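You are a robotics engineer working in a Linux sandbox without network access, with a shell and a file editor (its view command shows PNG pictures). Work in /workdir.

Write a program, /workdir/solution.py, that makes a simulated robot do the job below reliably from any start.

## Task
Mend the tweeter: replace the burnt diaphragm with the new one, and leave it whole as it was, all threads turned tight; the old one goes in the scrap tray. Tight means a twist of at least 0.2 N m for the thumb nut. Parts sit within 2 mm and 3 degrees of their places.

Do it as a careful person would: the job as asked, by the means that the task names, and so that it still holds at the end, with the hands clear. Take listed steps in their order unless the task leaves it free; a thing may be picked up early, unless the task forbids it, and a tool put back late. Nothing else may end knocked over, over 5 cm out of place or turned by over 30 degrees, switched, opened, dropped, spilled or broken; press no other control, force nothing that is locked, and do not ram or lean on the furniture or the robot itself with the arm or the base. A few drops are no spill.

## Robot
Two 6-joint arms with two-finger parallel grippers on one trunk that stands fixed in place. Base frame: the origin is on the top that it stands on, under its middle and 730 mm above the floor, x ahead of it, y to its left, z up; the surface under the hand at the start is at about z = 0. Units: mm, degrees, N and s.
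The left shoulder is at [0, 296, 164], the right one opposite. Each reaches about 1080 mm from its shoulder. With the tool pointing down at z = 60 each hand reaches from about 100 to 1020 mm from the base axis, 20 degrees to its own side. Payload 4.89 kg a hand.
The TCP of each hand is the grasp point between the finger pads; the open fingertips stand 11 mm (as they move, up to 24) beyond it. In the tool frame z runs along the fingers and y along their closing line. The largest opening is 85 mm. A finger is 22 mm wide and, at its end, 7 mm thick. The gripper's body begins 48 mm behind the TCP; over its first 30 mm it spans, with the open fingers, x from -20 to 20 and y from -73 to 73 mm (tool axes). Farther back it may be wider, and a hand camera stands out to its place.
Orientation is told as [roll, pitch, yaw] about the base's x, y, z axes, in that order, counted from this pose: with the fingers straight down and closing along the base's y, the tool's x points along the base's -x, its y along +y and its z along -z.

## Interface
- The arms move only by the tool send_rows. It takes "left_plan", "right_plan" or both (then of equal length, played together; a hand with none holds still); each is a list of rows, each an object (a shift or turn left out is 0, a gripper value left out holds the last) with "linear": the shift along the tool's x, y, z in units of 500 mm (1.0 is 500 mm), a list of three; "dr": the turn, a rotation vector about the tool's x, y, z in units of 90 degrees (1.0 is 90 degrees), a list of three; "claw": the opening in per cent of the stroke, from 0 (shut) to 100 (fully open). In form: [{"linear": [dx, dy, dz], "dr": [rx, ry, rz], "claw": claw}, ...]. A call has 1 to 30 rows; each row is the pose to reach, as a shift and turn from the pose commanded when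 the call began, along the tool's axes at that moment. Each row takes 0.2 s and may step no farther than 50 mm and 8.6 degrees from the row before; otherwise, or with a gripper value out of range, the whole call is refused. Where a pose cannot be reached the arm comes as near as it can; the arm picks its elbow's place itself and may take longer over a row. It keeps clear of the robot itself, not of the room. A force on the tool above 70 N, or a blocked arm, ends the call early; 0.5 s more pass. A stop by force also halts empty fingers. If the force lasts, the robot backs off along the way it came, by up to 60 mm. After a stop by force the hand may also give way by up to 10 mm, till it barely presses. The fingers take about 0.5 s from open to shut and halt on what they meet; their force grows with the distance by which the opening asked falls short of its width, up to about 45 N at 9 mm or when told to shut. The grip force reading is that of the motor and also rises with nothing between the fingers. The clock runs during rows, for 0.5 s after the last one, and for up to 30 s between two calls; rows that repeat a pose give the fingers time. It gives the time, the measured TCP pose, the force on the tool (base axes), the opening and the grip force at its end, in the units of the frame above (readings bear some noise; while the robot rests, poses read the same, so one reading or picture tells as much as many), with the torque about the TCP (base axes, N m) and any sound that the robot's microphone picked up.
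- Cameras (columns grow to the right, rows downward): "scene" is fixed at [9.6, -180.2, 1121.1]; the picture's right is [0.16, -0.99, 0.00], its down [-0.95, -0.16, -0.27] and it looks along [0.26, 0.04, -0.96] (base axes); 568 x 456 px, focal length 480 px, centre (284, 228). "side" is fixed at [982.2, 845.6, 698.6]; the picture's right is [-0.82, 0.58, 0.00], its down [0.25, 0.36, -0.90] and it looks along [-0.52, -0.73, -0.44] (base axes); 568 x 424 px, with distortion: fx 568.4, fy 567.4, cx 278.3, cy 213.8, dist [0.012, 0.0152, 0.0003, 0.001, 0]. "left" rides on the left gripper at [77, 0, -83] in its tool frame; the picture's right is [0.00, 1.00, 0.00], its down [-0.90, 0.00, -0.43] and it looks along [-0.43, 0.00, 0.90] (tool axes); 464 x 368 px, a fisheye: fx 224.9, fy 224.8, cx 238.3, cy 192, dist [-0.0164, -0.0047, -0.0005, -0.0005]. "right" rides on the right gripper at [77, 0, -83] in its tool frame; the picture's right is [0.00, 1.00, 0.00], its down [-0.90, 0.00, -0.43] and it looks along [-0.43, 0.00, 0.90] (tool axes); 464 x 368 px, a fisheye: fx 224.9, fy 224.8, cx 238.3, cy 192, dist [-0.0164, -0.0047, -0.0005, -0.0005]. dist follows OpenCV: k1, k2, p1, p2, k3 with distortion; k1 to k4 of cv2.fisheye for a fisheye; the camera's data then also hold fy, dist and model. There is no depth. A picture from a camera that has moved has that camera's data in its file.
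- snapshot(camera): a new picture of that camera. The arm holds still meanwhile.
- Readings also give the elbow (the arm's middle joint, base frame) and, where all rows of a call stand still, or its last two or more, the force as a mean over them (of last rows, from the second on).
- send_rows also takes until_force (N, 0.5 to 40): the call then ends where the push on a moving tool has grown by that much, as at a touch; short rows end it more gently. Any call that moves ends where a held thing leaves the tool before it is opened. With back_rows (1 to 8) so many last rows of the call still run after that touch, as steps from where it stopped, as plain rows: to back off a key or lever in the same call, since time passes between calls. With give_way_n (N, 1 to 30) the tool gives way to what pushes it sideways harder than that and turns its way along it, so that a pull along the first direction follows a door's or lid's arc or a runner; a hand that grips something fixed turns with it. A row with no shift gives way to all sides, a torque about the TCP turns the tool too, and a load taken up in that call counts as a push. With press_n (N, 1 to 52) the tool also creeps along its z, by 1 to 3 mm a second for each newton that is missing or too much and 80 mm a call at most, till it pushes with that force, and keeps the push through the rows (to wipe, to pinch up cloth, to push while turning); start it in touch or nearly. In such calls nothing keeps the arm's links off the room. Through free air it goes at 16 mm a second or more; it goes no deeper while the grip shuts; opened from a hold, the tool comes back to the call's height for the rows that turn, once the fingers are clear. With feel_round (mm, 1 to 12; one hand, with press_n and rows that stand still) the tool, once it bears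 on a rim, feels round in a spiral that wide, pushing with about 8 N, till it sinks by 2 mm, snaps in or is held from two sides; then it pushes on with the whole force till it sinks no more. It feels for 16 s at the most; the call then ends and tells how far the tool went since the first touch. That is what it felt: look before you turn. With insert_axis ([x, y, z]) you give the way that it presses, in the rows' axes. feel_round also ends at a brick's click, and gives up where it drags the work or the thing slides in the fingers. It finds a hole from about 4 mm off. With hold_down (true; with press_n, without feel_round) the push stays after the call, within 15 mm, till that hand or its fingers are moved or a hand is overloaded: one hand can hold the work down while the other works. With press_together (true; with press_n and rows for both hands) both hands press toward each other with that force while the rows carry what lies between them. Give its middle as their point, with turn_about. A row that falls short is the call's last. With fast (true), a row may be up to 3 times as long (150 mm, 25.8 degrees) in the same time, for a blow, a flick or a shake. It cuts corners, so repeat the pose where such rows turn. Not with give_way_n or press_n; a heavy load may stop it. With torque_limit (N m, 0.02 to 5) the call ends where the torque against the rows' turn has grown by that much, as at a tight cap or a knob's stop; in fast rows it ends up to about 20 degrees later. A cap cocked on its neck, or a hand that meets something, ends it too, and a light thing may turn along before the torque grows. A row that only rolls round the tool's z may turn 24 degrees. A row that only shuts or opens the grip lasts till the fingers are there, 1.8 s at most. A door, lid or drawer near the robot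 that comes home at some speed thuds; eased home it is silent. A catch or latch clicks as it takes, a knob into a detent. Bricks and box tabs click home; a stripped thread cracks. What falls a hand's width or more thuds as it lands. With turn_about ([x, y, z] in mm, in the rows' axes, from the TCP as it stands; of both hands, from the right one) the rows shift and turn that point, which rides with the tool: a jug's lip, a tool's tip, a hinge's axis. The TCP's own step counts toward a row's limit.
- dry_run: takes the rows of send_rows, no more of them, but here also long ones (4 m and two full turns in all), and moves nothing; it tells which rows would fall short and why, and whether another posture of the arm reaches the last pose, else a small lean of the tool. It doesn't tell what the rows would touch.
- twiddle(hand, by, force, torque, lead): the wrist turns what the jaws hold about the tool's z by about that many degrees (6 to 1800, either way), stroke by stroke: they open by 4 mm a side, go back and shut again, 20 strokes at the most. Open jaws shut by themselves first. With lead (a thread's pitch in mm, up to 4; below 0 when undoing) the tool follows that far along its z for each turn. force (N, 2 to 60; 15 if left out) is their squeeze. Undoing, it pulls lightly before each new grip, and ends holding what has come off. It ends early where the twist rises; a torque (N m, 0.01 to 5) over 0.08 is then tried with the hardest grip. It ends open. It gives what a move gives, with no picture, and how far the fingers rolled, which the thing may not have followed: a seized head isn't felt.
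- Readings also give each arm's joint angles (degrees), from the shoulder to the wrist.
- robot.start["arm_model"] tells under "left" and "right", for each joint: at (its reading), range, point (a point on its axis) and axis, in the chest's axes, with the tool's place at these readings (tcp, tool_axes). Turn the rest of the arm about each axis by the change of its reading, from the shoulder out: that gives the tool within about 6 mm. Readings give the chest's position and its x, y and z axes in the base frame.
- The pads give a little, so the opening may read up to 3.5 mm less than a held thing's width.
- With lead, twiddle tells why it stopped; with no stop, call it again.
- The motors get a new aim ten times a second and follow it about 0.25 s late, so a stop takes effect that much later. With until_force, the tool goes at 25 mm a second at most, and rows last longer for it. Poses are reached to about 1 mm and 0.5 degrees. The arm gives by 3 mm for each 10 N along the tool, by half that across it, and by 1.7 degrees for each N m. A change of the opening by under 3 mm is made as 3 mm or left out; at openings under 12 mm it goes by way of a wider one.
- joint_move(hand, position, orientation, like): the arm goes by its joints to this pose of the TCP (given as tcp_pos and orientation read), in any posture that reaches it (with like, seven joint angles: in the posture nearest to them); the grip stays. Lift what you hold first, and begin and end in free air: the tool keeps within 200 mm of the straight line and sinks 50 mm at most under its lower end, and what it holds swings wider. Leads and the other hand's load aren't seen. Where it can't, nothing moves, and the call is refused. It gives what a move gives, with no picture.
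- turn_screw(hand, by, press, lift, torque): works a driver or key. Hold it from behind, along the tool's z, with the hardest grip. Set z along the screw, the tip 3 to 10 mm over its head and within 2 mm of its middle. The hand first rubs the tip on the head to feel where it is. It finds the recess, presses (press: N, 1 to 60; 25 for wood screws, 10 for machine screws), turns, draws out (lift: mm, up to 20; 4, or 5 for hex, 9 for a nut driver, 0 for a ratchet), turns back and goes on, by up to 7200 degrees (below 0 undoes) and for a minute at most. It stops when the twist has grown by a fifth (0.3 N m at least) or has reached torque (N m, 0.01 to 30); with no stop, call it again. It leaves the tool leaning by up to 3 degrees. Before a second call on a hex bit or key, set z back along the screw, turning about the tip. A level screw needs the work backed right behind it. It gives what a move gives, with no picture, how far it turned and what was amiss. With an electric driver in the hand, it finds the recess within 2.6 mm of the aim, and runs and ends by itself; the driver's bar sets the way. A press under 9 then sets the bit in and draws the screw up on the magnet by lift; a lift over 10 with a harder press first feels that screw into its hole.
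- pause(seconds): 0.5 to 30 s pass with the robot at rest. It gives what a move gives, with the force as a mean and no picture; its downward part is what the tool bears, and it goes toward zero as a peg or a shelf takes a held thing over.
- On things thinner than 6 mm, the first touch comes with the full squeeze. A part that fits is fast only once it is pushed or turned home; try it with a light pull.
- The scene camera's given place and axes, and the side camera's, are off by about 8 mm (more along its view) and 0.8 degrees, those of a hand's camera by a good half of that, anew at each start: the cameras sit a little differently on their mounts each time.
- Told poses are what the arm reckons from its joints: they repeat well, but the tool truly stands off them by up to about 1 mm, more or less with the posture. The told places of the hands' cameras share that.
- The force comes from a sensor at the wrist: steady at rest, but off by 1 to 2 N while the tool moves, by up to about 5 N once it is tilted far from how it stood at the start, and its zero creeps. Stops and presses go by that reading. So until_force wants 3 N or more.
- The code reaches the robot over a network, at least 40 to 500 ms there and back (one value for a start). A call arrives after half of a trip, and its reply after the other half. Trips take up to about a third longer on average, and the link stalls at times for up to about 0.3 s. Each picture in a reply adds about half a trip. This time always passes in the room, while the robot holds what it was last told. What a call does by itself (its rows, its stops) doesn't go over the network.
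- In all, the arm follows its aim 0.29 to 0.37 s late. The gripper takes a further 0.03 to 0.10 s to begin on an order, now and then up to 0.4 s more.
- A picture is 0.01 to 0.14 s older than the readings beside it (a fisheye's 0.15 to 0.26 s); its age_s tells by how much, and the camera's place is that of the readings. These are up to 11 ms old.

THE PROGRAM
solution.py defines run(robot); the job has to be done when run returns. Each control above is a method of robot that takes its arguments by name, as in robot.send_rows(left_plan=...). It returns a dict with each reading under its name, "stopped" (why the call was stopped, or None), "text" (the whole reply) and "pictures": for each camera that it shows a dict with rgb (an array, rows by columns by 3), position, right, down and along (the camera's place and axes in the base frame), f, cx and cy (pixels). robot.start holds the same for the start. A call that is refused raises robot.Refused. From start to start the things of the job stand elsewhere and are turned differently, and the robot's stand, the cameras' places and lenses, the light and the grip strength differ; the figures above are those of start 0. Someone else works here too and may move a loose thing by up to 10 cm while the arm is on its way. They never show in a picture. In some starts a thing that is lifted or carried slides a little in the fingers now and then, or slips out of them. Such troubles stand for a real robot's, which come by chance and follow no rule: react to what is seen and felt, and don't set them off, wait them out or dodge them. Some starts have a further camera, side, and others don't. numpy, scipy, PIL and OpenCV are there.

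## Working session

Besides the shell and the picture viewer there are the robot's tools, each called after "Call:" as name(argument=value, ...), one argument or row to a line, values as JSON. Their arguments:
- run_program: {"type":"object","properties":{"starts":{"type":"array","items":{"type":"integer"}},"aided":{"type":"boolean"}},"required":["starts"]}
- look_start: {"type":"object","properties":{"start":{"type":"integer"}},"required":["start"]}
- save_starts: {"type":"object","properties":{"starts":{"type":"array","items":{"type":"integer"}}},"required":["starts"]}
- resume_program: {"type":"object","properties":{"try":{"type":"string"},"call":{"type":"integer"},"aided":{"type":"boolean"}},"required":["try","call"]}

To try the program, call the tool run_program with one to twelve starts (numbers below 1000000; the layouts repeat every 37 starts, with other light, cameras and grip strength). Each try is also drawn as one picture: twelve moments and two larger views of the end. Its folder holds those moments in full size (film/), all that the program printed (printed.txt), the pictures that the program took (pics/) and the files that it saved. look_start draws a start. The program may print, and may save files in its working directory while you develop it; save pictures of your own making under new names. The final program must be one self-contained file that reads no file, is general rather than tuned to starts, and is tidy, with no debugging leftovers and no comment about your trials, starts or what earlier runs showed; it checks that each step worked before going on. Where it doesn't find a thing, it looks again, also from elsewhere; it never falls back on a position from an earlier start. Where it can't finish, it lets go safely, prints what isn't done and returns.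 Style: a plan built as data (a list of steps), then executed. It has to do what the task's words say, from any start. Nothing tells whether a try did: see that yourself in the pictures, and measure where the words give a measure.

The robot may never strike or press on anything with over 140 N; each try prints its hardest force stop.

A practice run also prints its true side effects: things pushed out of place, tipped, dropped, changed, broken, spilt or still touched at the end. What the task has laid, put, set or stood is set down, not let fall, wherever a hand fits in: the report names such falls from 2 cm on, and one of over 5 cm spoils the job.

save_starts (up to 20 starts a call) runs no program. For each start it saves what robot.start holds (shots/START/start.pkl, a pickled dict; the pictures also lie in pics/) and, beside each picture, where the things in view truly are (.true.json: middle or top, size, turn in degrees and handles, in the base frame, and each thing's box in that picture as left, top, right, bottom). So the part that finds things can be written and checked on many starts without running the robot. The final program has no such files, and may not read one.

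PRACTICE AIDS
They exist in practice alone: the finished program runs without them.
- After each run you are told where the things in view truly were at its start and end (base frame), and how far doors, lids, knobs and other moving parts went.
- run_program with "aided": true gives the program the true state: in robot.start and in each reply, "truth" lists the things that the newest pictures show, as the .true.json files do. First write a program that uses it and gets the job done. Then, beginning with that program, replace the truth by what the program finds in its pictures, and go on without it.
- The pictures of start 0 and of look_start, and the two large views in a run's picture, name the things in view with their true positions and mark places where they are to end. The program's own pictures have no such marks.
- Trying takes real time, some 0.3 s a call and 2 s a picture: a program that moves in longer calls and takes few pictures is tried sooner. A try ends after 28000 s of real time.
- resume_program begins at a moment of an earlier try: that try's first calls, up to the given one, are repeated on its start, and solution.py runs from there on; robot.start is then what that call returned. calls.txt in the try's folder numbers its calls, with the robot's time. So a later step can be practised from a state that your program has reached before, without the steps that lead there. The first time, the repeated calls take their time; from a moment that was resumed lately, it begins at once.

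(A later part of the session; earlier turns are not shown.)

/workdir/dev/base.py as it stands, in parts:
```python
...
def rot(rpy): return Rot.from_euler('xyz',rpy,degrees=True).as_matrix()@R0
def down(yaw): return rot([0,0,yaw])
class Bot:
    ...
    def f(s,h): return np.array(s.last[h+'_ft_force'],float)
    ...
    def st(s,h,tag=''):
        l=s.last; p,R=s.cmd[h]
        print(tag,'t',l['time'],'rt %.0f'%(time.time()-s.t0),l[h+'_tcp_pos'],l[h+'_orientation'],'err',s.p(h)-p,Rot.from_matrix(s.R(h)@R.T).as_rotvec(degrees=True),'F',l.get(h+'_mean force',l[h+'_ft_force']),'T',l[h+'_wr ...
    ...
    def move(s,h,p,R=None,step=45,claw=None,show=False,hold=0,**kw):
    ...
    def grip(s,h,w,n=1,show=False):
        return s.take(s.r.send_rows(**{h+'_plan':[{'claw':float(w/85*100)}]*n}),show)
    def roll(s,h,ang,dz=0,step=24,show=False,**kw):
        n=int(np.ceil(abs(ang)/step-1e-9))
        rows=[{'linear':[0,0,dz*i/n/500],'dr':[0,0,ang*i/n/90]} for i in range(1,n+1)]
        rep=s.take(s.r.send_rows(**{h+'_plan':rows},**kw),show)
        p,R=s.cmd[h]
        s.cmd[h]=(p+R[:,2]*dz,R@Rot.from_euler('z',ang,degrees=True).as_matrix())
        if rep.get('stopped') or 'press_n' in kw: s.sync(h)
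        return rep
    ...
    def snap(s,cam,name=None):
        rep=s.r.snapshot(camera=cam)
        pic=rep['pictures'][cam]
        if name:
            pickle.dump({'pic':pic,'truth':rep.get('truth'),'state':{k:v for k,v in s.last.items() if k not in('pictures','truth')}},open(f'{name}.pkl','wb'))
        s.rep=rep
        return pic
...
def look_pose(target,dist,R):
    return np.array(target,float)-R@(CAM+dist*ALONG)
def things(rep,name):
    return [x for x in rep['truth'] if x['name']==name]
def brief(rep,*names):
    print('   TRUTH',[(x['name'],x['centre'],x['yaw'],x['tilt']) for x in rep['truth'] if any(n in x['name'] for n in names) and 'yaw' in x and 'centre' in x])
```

```bash
cd /workdir; for r in runs/00[678]*; do echo $r; cat $r/printed.txt; done
```

```text
runs/006_start0
wall 1798545138.533738
 t 1.5 rt 2 [399.8, 0.1, 330.1] [0.0, -0.2, 0.0] err [-0.2  0.1  0.1] [ 0.  -0.2  0. ] F [0.3, -0.5, 0.1] T [0.08, 0.02, 0.02] w 85.1 gf 0.1 J6 36.7  
pause t 3.1 rt 3 [400.0, 0.1, 330.0] [0.0, 0.0, 0.0] err [0.  0.1 0. ] [0. 0. 0.] F [0.46, -0.36, 0.26] T [0.09, 0.05, 0.04] w 85.1 gf 0.1 J6 36.6  
 t 5.1 rt 6 [252.8, -125.4, 189.4] [0.1, -0.1, 0.0] err [-0.2  0.6 -0.6] [ 0.1 -0.1  0. ] F [0.0, -0.1, -0.3] T [0.03, 0.01, 0.04] w 38.0 gf 0.0 J6 57.2  
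pause t 6.7 rt 8 [253.2, -125.4, 189.7] [-0.1, 0.0, 0.0] err [ 0.2  0.6 -0.3] [-0.1  0.   0. ] F [0.23, -0.14, 0.01] T [0.02, 0.0, 0.04] w 38.0 gf 0.1 J6 57.1  
 t 7.7 rt 9 [253.4, -126.1, 150.3] [0.0, 0.0, 0.0] err [ 0.4 -0.1  0.3] [0. 0. 0.] F [-0.1, 0.0, 0.6] T [0.0, -0.02, 0.04] w 38.0 gf 0.1 J6 57.1  
pause t 9.3 rt 10 [253.4, -126.1, 150.3] [-0.1, 0.0, 0.0] err [ 0.4 -0.1  0.3] [-0.1  0.   0. ] F [0.21, -0.11, 0.65] T [0.01, 0.05, 0.03] w 38.0 gf 0.1 J6 57.1  
[2, 0, 0] t 10.2 rt 11 [254.8, -125.7, 150.4] [-0.1, 0.0, 0.0] err [-0.2  0.3  0.4] [-0.1  0.   0. ] F [0.0, -0.3, 0.6] T [0.02, 0.0, 0.03] w 38.0 gf 0.1 J6 57.0  
[0, 2, 0] t 11.2 rt 12 [254.7, -123.5, 150.3] [-0.1, 0.0, 0.0] err [-0.3  0.5  0.3] [-0.1  0.   0. ] F [0.0, -0.5, 0.3] T [0.05, -0.01, 0.04] w 38.0 gf 0.1 J6 56.9  
[0, 0, 2] t 12.1 rt 13 [254.9, -123.6, 152.0] [-0.1, 0.0, 0.0] err [-0.1  0.4  0. ] [-0.1  0.   0. ] F [-0.2, -0.6, 0.3] T [0.07, -0.04, 0.03] w 38.0 gf 0.1 J6 56.9  
[-0.5, 0, 0] t 13.1 rt 14 [254.9, -123.6, 152.1] [-0.1, 0.0, 0.0] err [0.4 0.4 0.1] [-0.1  0.   0. ] F [-0.1, -0.5, 0.2] T [0.06, -0.03, 0.03] w 38.0 gf 0.1 J6 56.9  
[0, -0.5, 0] t 14.0 rt 15 [254.9, -124.7, 152.2] [-0.1, 0.0, 0.0] err [ 0.4 -0.2  0.2] [-0.1  0.   0. ] F [0.2, -0.2, 0.3] T [0.01, 0.02, 0.03] w 38.0 gf 0.0 J6 56.9  
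[0, 0, 0] t 15.2 rt 16 [254.8, -124.7, 152.1] [-0.1, 0.0, 0.0] err [ 0.3 -0.2  0.1] [-0.1  0.   0. ] F [-0.03, -0.22, 0.29] T [0.04, -0.01, 0.02] w 38.0 gf 0.1 J6 56.9  
roll60 t 16.6 rt 18 [254.8, -124.6, 152.1] [-0.1, -0.1, -60.1] err [ 0.3 -0.1  0.1] [-0.14  0.04 -0.1 ] F [0.0, -0.3, -0.3] T [0.04, 0.01, 0.03] w 38.0 gf 0.0 J6 -3.2  
roll120 dz t 18.3 rt 20 [254.9, -124.8, 152.0] [-0.2, -0.2, 179.8] err [ 0.4 -0.3  0.3] [ 0.2  0.2 -0.2] F [0.0, 0.0, 0.3] T [0.0, -0.01, 0.02] w 38.0 gf 0.1 J6 -123.3  
refused {'step': 72, 'fast': True} row 1 steps farther than a row can; nothing moved
{'step': 25, 'fast': True} t 21.2 rt 23 [254.9, -124.6, 151.8] [0.0, -0.2, 60.0] err [ 0.4 -0.1  0.1] [ 0.17 -0.1  -0.  ] F [-0.2, -0.3, 0.4] T [0.01, -0.05, 0.0] w 38.0 gf 0.1 J6 117.0  
{'step': 25, 'fast': True} t 23.9 rt 26 [254.8, -124.6, 151.3] [0.0, -0.2, -180.0] err [ 0.3 -0.1 -0.4] [-0.   0.2 -0. ] F [0.4, -0.6, 0.5] T [0.06, 0.03, 0.01] w 38.0 gf 0.0 J6 -123.1  
{'step': 24} t 26.7 rt 29 [254.9, -124.6, 151.8] [0.1, 0.0, 60.1] err [ 0.4 -0.1  0.1] [0.05 0.09 0.1 ] F [-0.1, -0.2, 0.3] T [0.03, -0.02, 0.04] w 38.0 gf 0.0 J6 117.0  
{'step': 24} t 29.5 rt 33 [254.9, -124.6, 151.8] [-0.1, -0.1, -179.9] err [ 0.4 -0.1  0.1] [0.1 0.1 0.1] F [0.2, -0.3, 0.4] T [0.05, 0.03, 0.01] w 38.0 gf 0.0 J6 -123.0  
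g34 t 30.7 rt 34 [254.9, -124.6, 151.8] [-0.1, -0.1, 179.9] err [ 0.4 -0.1  0.1] [ 0.1  0.1 -0.1] F [0.1, -0.19, 0.25] T [0.06, 0.0, 0.01] w 34.0 gf 0.0 J6 -123.2  
g18 t 31.9 rt 35 [254.9, -124.6, 151.8] [-0.1, -0.1, 179.9] err [ 0.4 -0.1  0.1] [ 0.1  0.1 -0.1] F [0.11, -0.15, 0.26] T [-0.02, 0.04, 0.02] w 18.2 gf 0.0 J6 -123.2  
g0 t 33.0 rt 37 [254.9, -124.6, 151.8] [-0.1, -0.1, 179.9] err [ 0.4 -0.1  0.1] [ 0.1  0.1 -0.1] F [0.1, -0.19, 0.25] T [-0.02, 0.01, 0.01] w 0.0 gf 34.1 J6 -123.2  
g26 t 34.3 rt 40 [254.9, -124.6, 151.8] [-0.1, -0.1, 179.9] err [ 0.4 -0.1  0.1] [ 0.1  0.1 -0.1] F [0.13, -0.18, 0.24] T [0.04, 0.04, 0.01] w 26.1 gf 0.1 J6 -123.2  
wall 1798545179.151309
runs/006_start1
wall 1798545137.81835
 t 1.7 rt 2 [399.2, 0.4, 330.5] [0.1, -0.1, 0.0] err [-0.8  0.4  0.5] [ 0.1 -0.1  0. ] F [0.2, -0.4, 0.3] T [0.07, 0.04, 0.01] w 85.3 gf 0.0 J6 36.7  
pause t 3.3 rt 3 [399.8, 0.5, 330.2] [0.0, 0.0, 0.0] err [-0.2  0.5  0.2] [-0.  0.  0.] F [0.16, -0.4, 0.24] T [0.07, 0.03, 0.01] w 85.3 gf 0.0 J6 36.5  
 t 5.0 rt 5 [253.2, -88.8, 189.5] [0.1, -0.1, 0.0] err [-0.8  0.2 -0.5] [ 0.1 -0.1  0. ] F [-0.1, -0.4, 0.3] T [0.06, 0.0, 0.0] w 37.5 gf 0.0 J6 55.0  
pause t 6.6 rt 7 [253.5, -88.7, 189.9] [-0.1, 0.0, 0.0] err [-0.5  0.3 -0.1] [-0.1  0.   0. ] F [0.21, -0.27, 0.22] T [0.05, 0.01, 0.02] w 37.5 gf 0.3 J6 54.9  
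 t 7.7 rt 8 [253.9, -88.0, 150.0] [0.0, 0.0, 0.0] err [-0.1  1.   0. ] [0. 0. 0.] F [0.1, -0.5, 0.5] T [0.05, 0.02, 0.0] w 37.5 gf 0.0 J6 54.8  
pause t 9.3 rt 10 [253.8, -88.1, 150.0] [-0.1, 0.0, 0.0] err [-0.2  0.9  0. ] [-0.1  0.   0. ] F [0.15, -0.5, 0.65] T [0.06, 0.02, 0.01] w 37.5 gf 0.1 J6 54.8  
[2, 0, 0] t 10.2 rt 11 [256.0, -88.3, 150.1] [-0.1, 0.0, 0.0] err [0.  0.7 0.1] [-0.1  0.   0. ] F [-0.3, -0.1, 0.1] T [0.01, -0.03, 0.02] w 37.5 gf 0.1 J6 54.7  
[0, 2, 0] t 11.1 rt 12 [255.8, -86.2, 150.0] [-0.1, 0.0, 0.0] err [-0.2  0.8  0. ] [-0.1  0.   0. ] F [-0.6, -0.8, 0.1] T [0.11, -0.09, 0.0] w 37.5 gf 0.1 J6 54.5  
[0, 0, 2] t 12.0 rt 13 [256.0, -86.4, 151.9] [-0.1, 0.0, 0.0] err [ 0.   0.6 -0.1] [-0.1  0.   0. ] F [-0.2, 0.0, 0.0] T [-0.01, -0.05, 0.03] w 37.5 gf 0.1 J6 54.5  
[-0.5, 0, 0] t 12.9 rt 14 [255.0, -86.2, 151.9] [-0.1, 0.0, 0.0] err [-0.5  0.8 -0.1] [-0.1  0.   0. ] F [0.1, -0.6, 0.0] T [0.09, -0.01, 0.01] w 37.5 gf 0.0 J6 54.6  
[0, -0.5, 0] t 13.9 rt 15 [255.0, -87.1, 151.9] [-0.1, 0.0, 0.0] err [-0.5  0.4 -0.1] [-0.1  0.   0. ] F [-0.4, -1.1, 0.3] T [0.15, -0.07, 0.03] w 37.5 gf 0.2 J6 54.7  
[0, 0, 0] t 14.8 rt 16 [255.0, -87.1, 151.9] [-0.1, 0.0, 0.0] err [-0.5  0.4 -0.1] [-0.1  0.   0. ] F [-0.25, -0.95, 0.26] T [0.11, -0.05, 0.04] w 37.5 gf 0.1 J6 54.7  
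roll60 t 16.1 rt 18 [254.9, -87.1, 151.7] [-0.2, 0.0, -60.2] err [-0.6  0.4 -0.3] [-0.1   0.17 -0.2 ] F [-0.3, -0.2, 0.6] T [0.03, -0.05, -0.01] w 37.5 gf 0.1 J6 -5.6  
roll120 dz t 17.8 rt 20 [255.7, -86.6, 151.8] [-0.2, -0.2, 179.8] err [0.2 0.9 0.1] [ 0.2  0.2 -0.2] F [0.0, -0.9, 0.3] T [0.13, -0.03, 0.01] w 37.5 gf 0.0 J6 -125.6  
refused {'step': 72, 'fast': True} row 1 steps farther than a row can; nothing moved
{'step': 25, 'fast': True} t 20.6 rt 23 [255.5, -86.7, 151.4] [0.3, 0.0, 60.1] err [ 0.   0.8 -0.3] [0.15 0.26 0.1 ] F [0.0, -0.1, 0.3] T [0.03, 0.01, 0.01] w 37.5 gf 0.1 J6 114.7  
{'step': 25, 'fast': True} t 23.3 rt 26 [255.3, -86.6, 151.6] [0.0, -0.1, 179.9] err [-0.2  0.9 -0.1] [ 0.   0.1 -0.1] F [-0.1, 0.3, 0.6] T [-0.06, -0.03, 0.03] w 37.5 gf 0.0 J6 -125.5  
{'step': 24} t 26.0 rt 30 [255.3, -87.5, 151.4] [0.2, -0.1, 60.1] err [-0.2  0.  -0.3] [0.19 0.12 0.1 ] F [0.6, -0.2, -0.2] T [0.02, 0.07, 0.0] w 37.5 gf 0.0 J6 114.8  
{'step': 24} t 28.7 rt 33 [255.0, -87.3, 151.5] [0.0, -0.2, 179.8] err [-0.5  0.2 -0.2] [ 0.   0.2 -0.2] F [0.3, -0.1, -0.5] T [0.0, 0.05, 0.01] w 37.5 gf 0.0 J6 -125.5  
g34 t 30.3 rt 35 [254.9, -87.3, 151.4] [0.0, -0.2, 179.9] err [-0.6  0.2 -0.3] [ 0.   0.2 -0.1] F [0.35, -0.18, -0.27] T [0.01, 0.05, 0.0] w 33.5 gf 0.1 J6 -125.5  
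g18 t 31.4 rt 37 [254.9, -87.3, 151.4] [0.0, -0.2, 179.9] err [-0.6  0.2 -0.3] [ 0.   0.2 -0.1] F [0.35, -0.19, -0.28] T [0.03, 0.06, 0.0] w 17.6 gf 0.1 J6 -125.5  
g0 t 32.5 rt 38 [254.9, -87.3, 151.3] [0.0, -0.2, 179.9] err [-0.6  0.2 -0.4] [ 0.   0.2 -0.1] F [0.34, -0.19, -0.27] T [0.0, 0.06, 0.01] w 0.0 gf 38.0 J6 -125.5  
g26 t 33.8 rt 41 [255.9, -87.5, 151.3] [0.0, -0.2, 179.9] err [ 0.4  0.  -0.4] [ 0.   0.2 -0.1] F [0.41, -0.1, -0.34] T [-0.01, 0.08, 0.01] w 25.9 gf 0.0 J6 -125.5  
wall 1798545180.3862376
runs/006_start2
wall 1798545137.0435128
 t 3.2 rt 3 [400.9, -0.6, 329.9] [0.0, 0.0, 0.0] err [ 0.9 -0.6 -0.1] [0. 0. 0.] F [0.9, 0.2, 0.4] T [-0.04, 0.12, 0.0] w 85.1 gf 0.0 J6 36.6  
pause t 4.7 rt 5 [400.9, -0.6, 329.9] [0.0, 0.0, 0.0] err [ 0.9 -0.6 -0.1] [0. 0. 0.] F [1.1, 0.25, 0.19] T [-0.05, 0.17, 0.0] w 85.1 gf 0.1 J6 36.6  
 t 6.6 rt 7 [224.7, 8.4, 190.0] [0.0, -0.1, 0.1] err [ 0.7 -0.6  0. ] [ 0.  -0.1  0.1] F [1.3, 0.8, 0.9] T [-0.11, 0.19, 0.0] w 38.4 gf 0.0 J6 50.7  
pause t 8.2 rt 9 [225.2, 8.4, 190.4] [0.0, 0.0, 0.0] err [ 1.2 -0.6  0.4] [0. 0. 0.] F [1.28, 0.84, 1.1] T [-0.15, 0.19, 0.0] w 38.4 gf 0.1 J6 50.6  
 t 10.0 rt 11 [224.0, 8.6, 150.4] [0.0, 0.0, 0.0] err [ 0.  -0.4  0.4] [0. 0. 0.] F [1.6, -0.4, 0.8] T [0.06, 0.22, 0.01] w 38.4 gf 0.1 J6 50.7  
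pause t 11.6 rt 13 [224.0, 8.6, 150.4] [0.0, 0.0, 0.0] err [ 0.  -0.4  0.4] [0. 0. 0.] F [1.62, -0.26, 0.78] T [0.05, 0.2, 0.01] w 38.4 gf 0.1 J6 50.7  
[2, 0, 0] t 12.4 rt 13 [226.4, 9.2, 150.4] [0.0, 0.0, 0.0] err [0.4 0.2 0.4] [0. 0. 0.] F [0.6, 0.5, -0.1] T [-0.09, 0.09, 0.0] w 38.4 gf 0.1 J6 50.4  
[0, 2, 0] t 13.3 rt 14 [225.3, 10.4, 150.4] [0.0, 0.0, 0.0] err [-0.7 -0.6  0.4] [0. 0. 0.] F [1.1, -0.2, 0.2] T [0.02, 0.14, 0.01] w 38.4 gf 0.0 J6 50.4  
[0, 0, 2] t 14.2 rt 15 [225.5, 10.5, 152.3] [0.0, 0.0, 0.0] err [-0.5 -0.5  0.3] [0. 0. 0.] F [1.1, -0.1, 0.1] T [0.01, 0.15, -0.01] w 38.4 gf 0.0 J6 50.4  
[-0.5, 0, 0] t 15.1 rt 16 [225.5, 10.5, 152.3] [0.0, 0.0, 0.0] err [ 0.  -0.5  0.3] [0. 0. 0.] F [1.1, -0.2, -0.2] T [0.03, 0.16, -0.02] w 38.4 gf 0.1 J6 50.4  
[0, -0.5, 0] t 16.0 rt 17 [225.5, 10.5, 152.3] [0.0, 0.0, 0.0] err [0.  0.  0.3] [0. 0. 0.] F [1.3, -0.2, -0.4] T [0.02, 0.18, -0.01] w 38.4 gf 0.1 J6 50.4  
[0, 0, 0] t 16.9 rt 18 [225.5, 10.5, 152.3] [0.0, 0.0, 0.0] err [0.  0.  0.3] [0. 0. 0.] F [1.22, -0.18, -0.12] T [0.03, 0.13, -0.01] w 38.4 gf 0.0 J6 50.4  
roll60 t 18.2 rt 19 [225.5, 10.5, 152.2] [-0.1, 0.0, -60.2] err [0.  0.  0.2] [-0.05  0.09 -0.2 ] F [0.4, -0.2, 0.4] T [0.02, 0.06, -0.01] w 38.4 gf 0.0 J6 -10.0  
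roll120 dz t 19.9 rt 21 [225.4, 10.4, 152.0] [-0.2, -0.1, 180.0] err [-0.1 -0.1  0.3] [ 0.2  0.1 -0. ] F [0.9, -0.2, 0.0] T [0.02, 0.13, 0.0] w 38.4 gf 0.1 J6 -129.7  
refused {'step': 72, 'fast': True} row 1 steps farther than a row can; nothing moved
{'step': 25, 'fast': True} t 22.7 rt 25 [225.5, 10.4, 151.9] [0.0, -0.2, 60.3] err [ 0.  -0.1  0.2] [ 0.17 -0.1   0.3 ] F [0.7, 0.1, 0.3] T [-0.03, 0.1, 0.0] w 38.4 gf 0.2 J6 110.7  
{'step': 25, 'fast': True} t 25.4 rt 28 [225.4, 10.1, 151.5] [-0.1, 0.0, -180.0] err [-0.1 -0.4 -0.2] [ 0.1  0.  -0. ] F [1.7, 0.2, 0.2] T [-0.04, 0.24, 0.01] w 38.4 gf 0.0 J6 -129.6  
{'step': 24} t 28.1 rt 31 [225.4, 10.1, 151.3] [0.2, -0.2, 60.0] err [-0.1 -0.4 -0.4] [0.27 0.07 0.  ] F [1.8, 0.1, -1.6] T [-0.03, 0.26, 0.0] w 38.4 gf 0.1 J6 110.4  
{'step': 24} t 30.8 rt 34 [225.5, 10.0, 151.3] [0.2, 0.2, 179.8] err [ 0.  -0.5 -0.4] [-0.2 -0.2 -0.2] F [1.2, 0.0, 0.2] T [0.0, 0.18, 0.0] w 38.4 gf 0.0 J6 -129.8  
g34 t 31.9 rt 36 [225.5, 10.0, 151.3] [0.2, 0.2, 179.9] err [ 0.  -0.5 -0.4] [-0.2 -0.2 -0.1] F [1.16, 0.11, 0.28] T [0.0, 0.16, 0.0] w 34.4 gf 0.1 J6 -129.7  
g18 t 33.0 rt 37 [225.5, 10.0, 151.2] [0.2, 0.2, 179.9] err [ 0.  -0.5 -0.5] [-0.2 -0.2 -0.1] F [1.18, 0.12, 0.29] T [0.02, 0.19, 0.0] w 18.5 gf 0.1 J6 -129.7  
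g0 t 34.1 rt 38 [225.5, 10.0, 151.2] [0.2, 0.2, 179.9] err [ 0.  -0.5 -0.5] [-0.2 -0.2 -0.1] F [1.18, 0.12, 0.3] T [0.0, 0.2, 0.0] w 0.0 gf 31.6 J6 -129.7  
g26 t 35.3 rt 41 [225.5, 10.0, 151.2] [0.2, 0.2, 179.9] err [ 0.  -0.5 -0.5] [-0.2 -0.2 -0.1] F [1.18, 0.11, 0.33] T [0.0, 0.14, 0.01] w 26.0 gf 0.1 J6 -129.7  
wall 1798545179.0684261
```

```bash
cd /workdir; cat >> dev/base.py <<'E'
_log=open('log.txt','w')
import builtins
def print(*a):
    builtins.print(*a,file=_log,flush=True)
E
cat > dev/e5.py <<'E'
def undo(b,h,n,tag):
    b.move(h,[n[0],n[1],160],claw=40)
    b.move(h,[n[0],n[1],123],claw=40); b.st(h,'at nut')
    j=b.last[h+'_joint angles'][-1]
    b.grip(h,22); b.st(h,'grip a')
    b.grip(h,36); b.roll(h,j+160); b.st(h,'start')
    for k in range(14):
        b.grip(h,20); b.st(h,'grip')
        b.roll(h,-320,dz=-320/360); b.st(h,f'rolled {k}')
        z=b.cmd[h][0][2]
        if k>=5:
            b.move(h,b.cmd[h][0]+[0,0,2],hold=2); b.st(h,'pull')
            b.snap(h); brief(b.rep,'nut','magnet')
            if b.f(h)[2]>-3: return
            b.move(h,b.cmd[h][0]-[0,0,2])
        b.grip(h,34); b.roll(h,320)
def run(robot):
    b=Bot(robot)
    h='left'
    nuts=[np.array(t['centre']) for t in things(robot.start,'thumb nut')]
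    n=nuts[0]
    b.move(h,[400,0,330],down(0))
    b.move(h,[n[0],n[1],190],down(0),claw=40)
    undo(b,h,n,'a')
    b.snap(h,'off')
    b.move(h,b.cmd[h][0]+[0,0,20],step=10); b.st(h,'lift'); b.snap(h,'lifted'); brief(b.rep,'nut','magnet')
E
cat dev/base.py dev/e5.py > solution.py
```

```text
(no output)
```

Call:
run_program(
  starts=[0,6],
  aided=true,
)

```text
start 0: the program ran to its end; ended at 78 s after 41 calls; force stops 0; side effects: wh nut0 is still touched; picture: runs/007_start0/film.png
truly, at the start (base frame, mm): tweeter magnet middle [210.0, -111.0, 45.0], turned -108.0 degrees; diaphragm middle [395.0, 188.0, 15.0], turned -91.0 degrees; back cover middle [210.0, -111.0, 73.0], turned -108.0 degrees; thumb nut middle [253.0, -126.0, 96.0], turned -108.0 degrees; thumb nut middle [200.0, -66.0, 96.0], turned -108.0 degrees; thumb nut middle [175.0, -142.0, 96.0], turned -108.0 degrees; scrap top [216.0, 189.0, 4.0], turned -53.0 degrees; tweeter leaflet middle [594.0, 27.0, 133.0], turned -89.0 degrees; white spares tray middle [395.0, 188.0, 8.0], turned -91.0 degrees; duster middle [411.0, -269.0, 17.0], its own corners [[500.0, -216.0, 1.0], [453.0, -267.0, 1.0], [425.0, -354.0, 2.0], [423.0, -280.0, 47.0]], 30% lying open; red band t-shirt middle [268.0, -488.0, 27.0], its own corners (two of the hem, then the upper outer ends) [[188.0, -450.0, 2.0], [296.0, -590.0, 2.0], [317.0, -529.0, 25.0], [260.0, -394.0, 1.0]], the middle of its top edge [347.0, -509.0, 2.0], 21% lying open
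truly, at the end (base frame, mm): tweeter magnet middle [210.0, -111.0, 45.0], turned -108.0 degrees; diaphragm middle [395.0, 188.0, 15.0], turned -91.0 degrees; back cover middle [210.0, -111.0, 73.0], turned -108.0 degrees; thumb nut middle [253.0, -126.0, 124.0], turned -24.0 degrees; thumb nut middle [200.0, -66.0, 96.0], turned -108.0 degrees; thumb nut middle [175.0, -142.0, 96.0], turned -108.0 degrees; scrap top [216.0, 189.0, 4.0], turned -53.0 degrees; duster middle [411.0, -269.0, 17.0], its own corners [[500.0, -216.0, 1.0], [453.0, -267.0, 1.0], [425.0, -354.0, 2.0], [423.0, -280.0, 47.0]], 30% lying open; scrap tray middle [216.0, 189.0, 12.0], turned -53.0 degrees; tweeter leaflet middle [594.0, 27.0, 133.0], turned -89.0 degrees; white spares tray middle [395.0, 188.0, 8.0], turned -91.0 degrees; red band t-shirt middle [268.0, -488.0, 27.0], its own corners (two of the hem, then the upper outer ends) [[188.0, -450.0, 2.0], [296.0, -590.0, 2.0], [317.0, -529.0, 25.0], [260.0, -394.0, 1.0]], the middle of its top edge [347.0, -509.0, 2.0], 21% lying open; string wax stick middle [-35.0, 110.0, 28.0], turned 163.0 degrees

start 6: the program ran to its end; ended at 79 s after 41 calls; force stops 0; side effects: wh nut0 is still touched; picture: runs/007_start6/film.png
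truly, at the start (base frame, mm): tweeter magnet middle [341.0, -16.0, 45.0], turned -69.0 degrees; diaphragm middle [405.0, 159.0, 15.0], turned -95.0 degrees; back cover middle [341.0, -16.0, 73.0], turned -69.0 degrees; thumb nut middle [384.0, 1.0, 96.0], turned -69.0 degrees; thumb nut middle [305.0, 13.0, 96.0], turned -69.0 degrees; thumb nut middle [334.0, -61.0, 96.0], turned -69.0 degrees; scrap top [187.0, 174.0, 4.0], turned -114.0 degrees; tweeter leaflet middle [594.0, 24.0, 133.0], turned -89.0 degrees; duster middle [411.0, -269.0, 17.0], its own corners [[501.0, -216.0, 1.0], [453.0, -267.0, 1.0], [425.0, -354.0, 2.0], [424.0, -280.0, 47.0]], 30% lying open; white spares tray middle [405.0, 159.0, 8.0], turned -95.0 degrees
truly, at the end (base frame, mm): tweeter magnet middle [341.0, -15.0, 45.0], turned -69.0 degrees; diaphragm middle [405.0, 159.0, 15.0], turned -95.0 degrees; back cover middle [341.0, -15.0, 73.0], turned -69.0 degrees; thumb nut middle [384.0, 1.0, 124.0], turned 8.0 degrees; thumb nut middle [305.0, 13.0, 96.0], turned -69.0 degrees; thumb nut middle [334.0, -61.0, 96.0], turned -69.0 degrees; scrap top [187.0, 174.0, 4.0], turned -114.0 degrees; tweeter leaflet middle [594.0, 24.0, 133.0], turned -89.0 degrees; white spares tray middle [405.0, 159.0, 8.0], turned -95.0 degrees; scrap tray middle [187.0, 174.0, 12.0], turned -114.0 degrees; duster middle [411.0, -269.0, 17.0], its own corners [[501.0, -216.0, 1.0], [453.0, -267.0, 1.0], [425.0, -354.0, 2.0], [424.0, -280.0, 47.0]], 30% lying open
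```

```bash
cd /workdir; cat runs/007_start0/log.txt | cut -c1-260; grep -E "pull|TRUTH" runs/007_start6/log.txt | cut -c1-260
```

```text
at nut t 5.4 rt 7 [253.3, -125.7, 122.7] [0.0, -0.1, 0.0] err [ 0.3  0.3 -0.3] [ 0.  -0.1  0. ] F [0.3, -0.1, 0.7] T [0.01, 0.04, 0.03] w 39.9 gf 0.0 J6 57.2  
grip a t 6.6 rt 11 [253.2, -125.4, 123.5] [0.0, -0.1, 0.0] err [0.2 0.6 0.5] [ 0.  -0.1  0. ] F [0.26, 0.17, 0.57] T [0.07, -0.05, 0.02] w 26.1 gf 17.6 J6 57.2  
start t 10.6 rt 17 [253.2, -125.4, 123.3] [0.2, 0.1, 142.7] err [0.2 0.6 0.3] [-0.22  0.04 -0.1 ] F [0.2, -0.2, 0.5] T [0.02, 0.01, 0.06] w 35.6 gf 0.1 J6 -160.2  
grip t 11.8 rt 21 [253.3, -125.3, 123.2] [0.1, 0.0, 142.7] err [0.3 0.7 0.2] [-0.08  0.06 -0.1 ] F [0.27, 0.01, 0.71] T [-0.02, -0.03, 0.0] w 26.1 gf 21.7 J6 -160.2  
rolled 0 t 15.3 rt 35 [253.1, -125.2, 123.9] [0.1, 0.0, 102.8] err [0.1  0.8  0.01] [-0.02  0.1   0.  ] F [-0.3, 3.5, 0.9] T [0.05, 0.0, 0.01] w 26.1 gf 21.7 J6 159.9  
grip t 21.2 rt 46 [253.5, -125.8, 123.8] [0.0, 0.1, 142.9] err [ 0.5   0.2  -0.09] [-0.06 -0.08  0.1 ] F [1.8, 0.18, 0.37] T [0.06, -0.01, 0.01] w 26.1 gf 22.4 J6 -160.0  
rolled 1 t 24.8 rt 60 [253.3, -125.8, 124.9] [0.1, 0.1, 102.7] err [0.3  0.2  0.12] [-0.12  0.08 -0.1 ] F [0.9, 0.0, 0.0] T [0.0, 0.03, 0.01] w 26.1 gf 22.3 J6 159.7  
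grip t 30.6 rt 71 [253.3, -125.7, 124.7] [-0.2, 0.0, 142.9] err [ 0.3   0.3  -0.08] [ 0.16 -0.12  0.1 ] F [0.43, 0.45, 0.41] T [0.03, -0.03, 0.01] w 25.7 gf 22.0 J6 -160.0  
rolled 2 t 34.2 rt 85 [253.4, -125.5, 125.5] [0.0, 0.1, 102.8] err [ 0.4   0.5  -0.17] [-0.1  -0.02  0.  ] F [0.4, -0.3, 0.4] T [0.01, -0.04, -0.01] w 25.7 gf 22.1 J6 159.9  
grip t 40.1 rt 96 [253.3, -125.6, 126.2] [-0.3, 0.0, 142.8] err [0.3  0.4  0.53] [ 0.24 -0.18  0.  ] F [0.25, 0.08, 0.68] T [0.04, 0.04, 0.02] w 25.7 gf 21.6 J6 -160.0  
rolled 3 t 43.7 rt 110 [253.3, -125.5, 127.2] [0.0, 0.2, 102.5] err [0.3  0.5  0.64] [-0.2  -0.04 -0.3 ] F [0.4, 0.3, 0.3] T [-0.04, -0.04, -0.01] w 25.7 gf 22.1 J6 159.6  
grip t 49.6 rt 119 [253.5, -125.6, 126.6] [-0.1, -0.2, 143.0] err [0.5  0.4  0.04] [0.2 0.1 0.2] F [0.35, 0.42, 0.9] T [0.0, 0.0, 0.02] w 25.7 gf 22.0 J6 -159.9  
rolled 4 t 53.1 rt 134 [253.2, -125.4, 127.1] [0.0, 0.1, 102.7] err [ 0.2   0.6  -0.34] [-0.1  -0.02 -0.1 ] F [0.7, 0.1, 0.4] T [-0.03, 0.03, -0.03] w 25.7 gf 22.2 J6 159.8  
grip t 59.0 rt 144 [253.0, -125.5, 127.6] [-0.3, -0.1, 142.9] err [0.   0.5  0.16] [ 0.3 -0.1  0.1] F [-0.97, 0.87, 0.82] T [0.05, -0.04, 0.04] w 26.1 gf 22.1 J6 -159.9  
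rolled 5 t 62.6 rt 158 [253.1, -125.3, 128.2] [-0.1, 0.0, 102.8] err [ 0.1   0.7  -0.13] [ 0.02 -0.1   0.  ] F [-0.7, 3.6, 1.5] T [0.02, -0.04, 0.0] w 26.1 gf 22.6 J6 159.9  
pull t 63.9 rt 162 [253.1, -125.2, 128.2] [-0.1, 0.1, 102.7] err [ 0.1   0.8  -2.13] [-0.08 -0.12 -0.1 ] F [0.48, -0.55, -4.97] T [0.04, -0.03, 0.06] w 26.1 gf 22.6 J6 159.8  
   TRUTH [('tweeter magnet', [210.0, -111.0, 45.0], -108.0, 0), ('thumb nut', [253.0, -126.0, 102.0], 10.0, 0), ('thumb nut', [200.0, -66.0, 96.0], -108.0, 0), ('thumb nut', [175.0, -142.0, 96.0], -108.0, 0)]
grip t 71.3 rt 179 [253.6, -125.9, 128.5] [-0.1, -0.1, 142.7] err [0.6  0.1  0.17] [ 0.14  0.02 -0.1 ] F [1.83, 0.74, 0.26] T [0.0, -0.05, 0.0] w 26.1 gf 21.9 J6 -160.2  
rolled 6 t 74.9 rt 193 [253.0, -125.7, 129.0] [0.0, 0.2, 102.7] err [ 0.    0.3  -0.22] [-0.2  -0.04 -0.1 ] F [0.6, -0.3, 0.7] T [0.01, -0.02, 0.03] w 25.7 gf 22.6 J6 159.9  
pull t 76.2 rt 199 [252.9, -125.8, 131.0] [0.0, 0.2, 102.8] err [-0.1   0.2  -0.22] [-0.2  -0.04  0.  ] F [0.25, -0.07, -0.03] T [-0.02, 0.02, 0.01] w 25.7 gf 21.6 J6 159.9  
   TRUTH [('tweeter magnet', [210.0, -111.0, 45.0], -108.0, 0), ('thumb nut', [253.0, -126.0, 104.0], -24.0, 0), ('thumb nut', [200.0, -66.0, 96.0], -108.0, 0), ('thumb nut', [175.0, -142.0, 96.0], -108.0, 0)]
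lift t 77.7 rt 205 [253.1, -125.7, 151.4] [0.0, 0.2, 102.7] err [0.1  0.3  0.18] [-0.2  -0.04 -0.1 ] F [0.1, -0.6, -0.3] T [0.07, 0.01, 0.0] w 25.7 gf 22.0 J6 159.9  
   TRUTH [('tweeter magnet', [210.0, -111.0, 45.0], -108.0, 0), ('thumb nut', [253.0, -126.0, 124.0], -24.0, 0), ('thumb nut', [200.0, -66.0, 96.0], -108.0, 0), ('thumb nut', [175.0, -142.0, 96.0], -108.0, 0)]
pull t 64.8 rt 162 [384.0, 1.3, 128.8] [0.0, -0.1, 122.3] err [ 0.    0.3  -1.53] [0.08 0.05 0.  ] F [0.7, -0.84, -5.53] T [-0.01, -0.03, -0.02] w 25.5 gf 23.9 J6 159.9  
   TRUTH [('tweeter magnet', [341.0, -15.0, 45.0], -69.0, 0), ('thumb nut', [384.0, 1.0, 102.0], 49.0, 0), ('thumb nut', [305.0, 13.0, 96.0], -69.0, 0), ('thumb nut', [334.0, -61.0, 96.0], -69.0, 0)]
pull t 77.0 rt 195 [384.3, 1.0, 131.3] [0.0, -0.1, 122.1] err [0.3  0.   0.08] [ 0.08  0.05 -0.2 ] F [0.1, -0.57, -0.8] T [0.08, 0.0, -0.01] w 26.0 gf 24.4 J6 159.7  
   TRUTH [('tweeter magnet', [341.0, -15.0, 45.0], -69.0, 0), ('thumb nut', [384.0, 1.0, 104.0], 8.0, 0), ('thumb nut', [305.0, 13.0, 96.0], -69.0, 0), ('thumb nut', [334.0, -61.0, 96.0], -69.0, 0)]
   TRUTH [('tweeter magnet', [341.0, -15.0, 45.0], -69.0, 0), ('thumb nut', [384.0, 1.0, 124.0], 8.0, 0), ('thumb nut', [305.0, 13.0, 96.0], -69.0, 0), ('thumb nut', [334.0, -61.0, 96.0], -69.0, 0)]
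```

```bash
cd /workdir; cat > dev/e6.py <<'E'
def undo(b,h,n,tag):
    b.move(h,[n[0],n[1],160],claw=40)
    j=b.last[h+'_joint angles'][-1]
    b.roll(h,j+160)
    b.move(h,[n[0],n[1],123],claw=36); b.st(h,'at nut')
    for k in range(14):
        b.grip(h,20)
        b.roll(h,-320,dz=-320/360); b.st(h,f'rolled {k}')
        if k>=6:
            b.move(h,b.cmd[h][0]+[0,0,2],hold=2); b.st(h,'pull')
            if b.f(h)[2]>-3: break
            b.move(h,b.cmd[h][0]-[0,0,2])
        b.grip(h,34); b.roll(h,320)
    b.move(h,b.cmd[h][0]+[0,0,35],step=20); b.st(h,'lift')
def park(b,h,xy,tag):
    j=b.last[h+'_joint angles'][-1]
    b.roll(h,j-20)
    b.move(h,[xy[0],xy[1],b.cmd[h][0][2]]); b.move(h,[xy[0],xy[1],52]); b.snap(h,tag+'_held'); b.st(h,'above')
    b.move(h,[xy[0],xy[1],38],step=2,until_force=3,show=True); b.st(h,'down')
    b.grip(h,40); b.st(h,'open'); b.move(h,b.cmd[h][0]+[0,0,40]); b.snap(h,tag+'_set'); brief(b.rep,'nut')
    b.move(h,[xy[0],xy[1],170])
def run(robot):
    b=Bot(robot)
    h='left'
    b.move(h,b.cmd[h][0]+[0,0,15])
    b.snap(h,'stud_a')
    park(b,h,(340,60),'na')
    undo(b,h,[200,-66],'b'); park(b,h,(400,60),'nb')
    undo(b,h,[175,-142],'c'); park(b,h,(460,60),'nc')
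    b.move(h,[230,-111,170],down(0),claw=85); b.snap(h,'cover0'); brief(b.rep,'cover','magnet')
    b.move(h,[210,-111,140],down(-18),claw=60); b.snap(h,'cover1')
    b.move(h,[210,-111,104],down(-18),claw=60); b.snap(h,'cover2'); b.st(h,'cover at')
    b.grip(h,0); b.st(h,'cover grip')
    b.move(h,b.cmd[h][0]+[0,0,10],step=3,hold=2); b.st(h,'cover up'); b.snap(h,'cover3'); print(b.rep['truth'])
    b.move(h,b.cmd[h][0]+[0,0,50],step=6,hold=2); b.st(h,'cover up'); b.snap(h,'cover4'); b.snap('side','cover4side'); print(b.rep['truth'])
    b.move(h,[400,-70,b.cmd[h][0][2]]); b.move(h,[400,-70,66]);
    b.move(h,[400,-70,46],step=2,until_force=3); b.st(h,'cover down')
    b.grip(h,70); b.move(h,[400,-70,170]); b.snap(h,'cover5')
    b.move(h,[230,-111,150],down(0),claw=85); b.snap(h,'in0'); print(b.rep['truth'])
    b.move(h,[210,-111,110],down(0),claw=85); b.snap(h,'in1')
    R=Rot.from_euler('z',-110,degrees=True).as_matrix()@rot([0,-40,0])
    b.move(h,look_pose([210,-111,60],190,R)+[0,0,40],R); b.st(h); b.snap(h,'in2')
    b.move(h,look_pose([210,-111,60],190,R),R); b.st(h); b.snap(h,'in3')
    b.move(h,[250,-50,200],down(0))
E
cat dev/base.py dev/e6.py > solution.py
```

```text
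(no output)
```

Call:
resume_program(
  try="007_start0",
  call=41,
  aided=true,
)

```text
start 0: the program ran to its end; ended at 305 s after 130 calls; force stops 0; side effects: none; picture: runs/008_start0/film.png
truly, at the start (base frame, mm): tweeter magnet middle [210.0, -111.0, 45.0], turned -108.0 degrees; diaphragm middle [395.0, 188.0, 15.0], turned -91.0 degrees; back cover middle [210.0, -111.0, 73.0], turned -108.0 degrees; thumb nut middle [253.0, -126.0, 96.0], turned -108.0 degrees; thumb nut middle [200.0, -66.0, 96.0], turned -108.0 degrees; thumb nut middle [175.0, -142.0, 96.0], turned -108.0 degrees; scrap top [216.0, 189.0, 4.0], turned -53.0 degrees; tweeter leaflet middle [594.0, 27.0, 133.0], turned -89.0 degrees; white spares tray middle [395.0, 188.0, 8.0], turned -91.0 degrees; duster middle [411.0, -269.0, 17.0], its own corners [[500.0, -216.0, 1.0], [453.0, -267.0, 1.0], [425.0, -354.0, 2.0], [423.0, -280.0, 47.0]], 30% lying open; red band t-shirt middle [268.0, -488.0, 27.0], its own corners (two of the hem, then the upper outer ends) [[188.0, -450.0, 2.0], [296.0, -590.0, 2.0], [317.0, -529.0, 25.0], [260.0, -394.0, 1.0]], the middle of its top edge [347.0, -509.0, 2.0], 21% lying open
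truly, at the end (base frame, mm): tweeter magnet middle [207.0, -113.0, 45.0], turned -111.0 degrees; diaphragm middle [395.0, 188.0, 15.0], turned -91.0 degrees; clamp ring middle [207.0, -113.0, 67.0], turned -111.0 degrees; back cover middle [399.0, -70.0, 25.0], turned -112.0 degrees; thumb nut middle [340.0, 60.0, 17.0], turned -164.0 degrees; thumb nut middle [399.0, 60.0, 17.0], turned -169.0 degrees; thumb nut middle [484.0, -302.0, 17.0], turned 80.0 degrees; burnt diaphragm middle [208.0, -113.0, 59.0], turned -111.0 degrees; scrap top [216.0, 189.0, 4.0], turned -53.0 degrees; scrap tray middle [216.0, 189.0, 12.0], turned -53.0 degrees; duster middle [411.0, -269.0, 17.0], its own corners [[502.0, -215.0, 1.0], [447.0, -264.0, 1.0], [425.0, -354.0, 2.0], [422.0, -280.0, 49.0]], 30% lying open; white spares tray middle [395.0, 188.0, 8.0], turned -91.0 degrees; tweeter leaflet middle [594.0, 27.0, 133.0], turned -89.0 degrees; string wax stick middle [-35.0, 110.0, 28.0], turned 163.0 degrees; red band t-shirt middle [268.0, -488.0, 27.0], its own corners (two of the hem, then the upper outer ends) [[188.0, -450.0, 2.0], [296.0, -590.0, 2.0], [317.0, -529.0, 25.0], [260.0, -394.0, 1.0]], the middle of its top edge [347.0, -509.0, 2.0], 21% lying open; hex key middle [65.0, 290.0, 3.0], turned -86.0 degrees
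```

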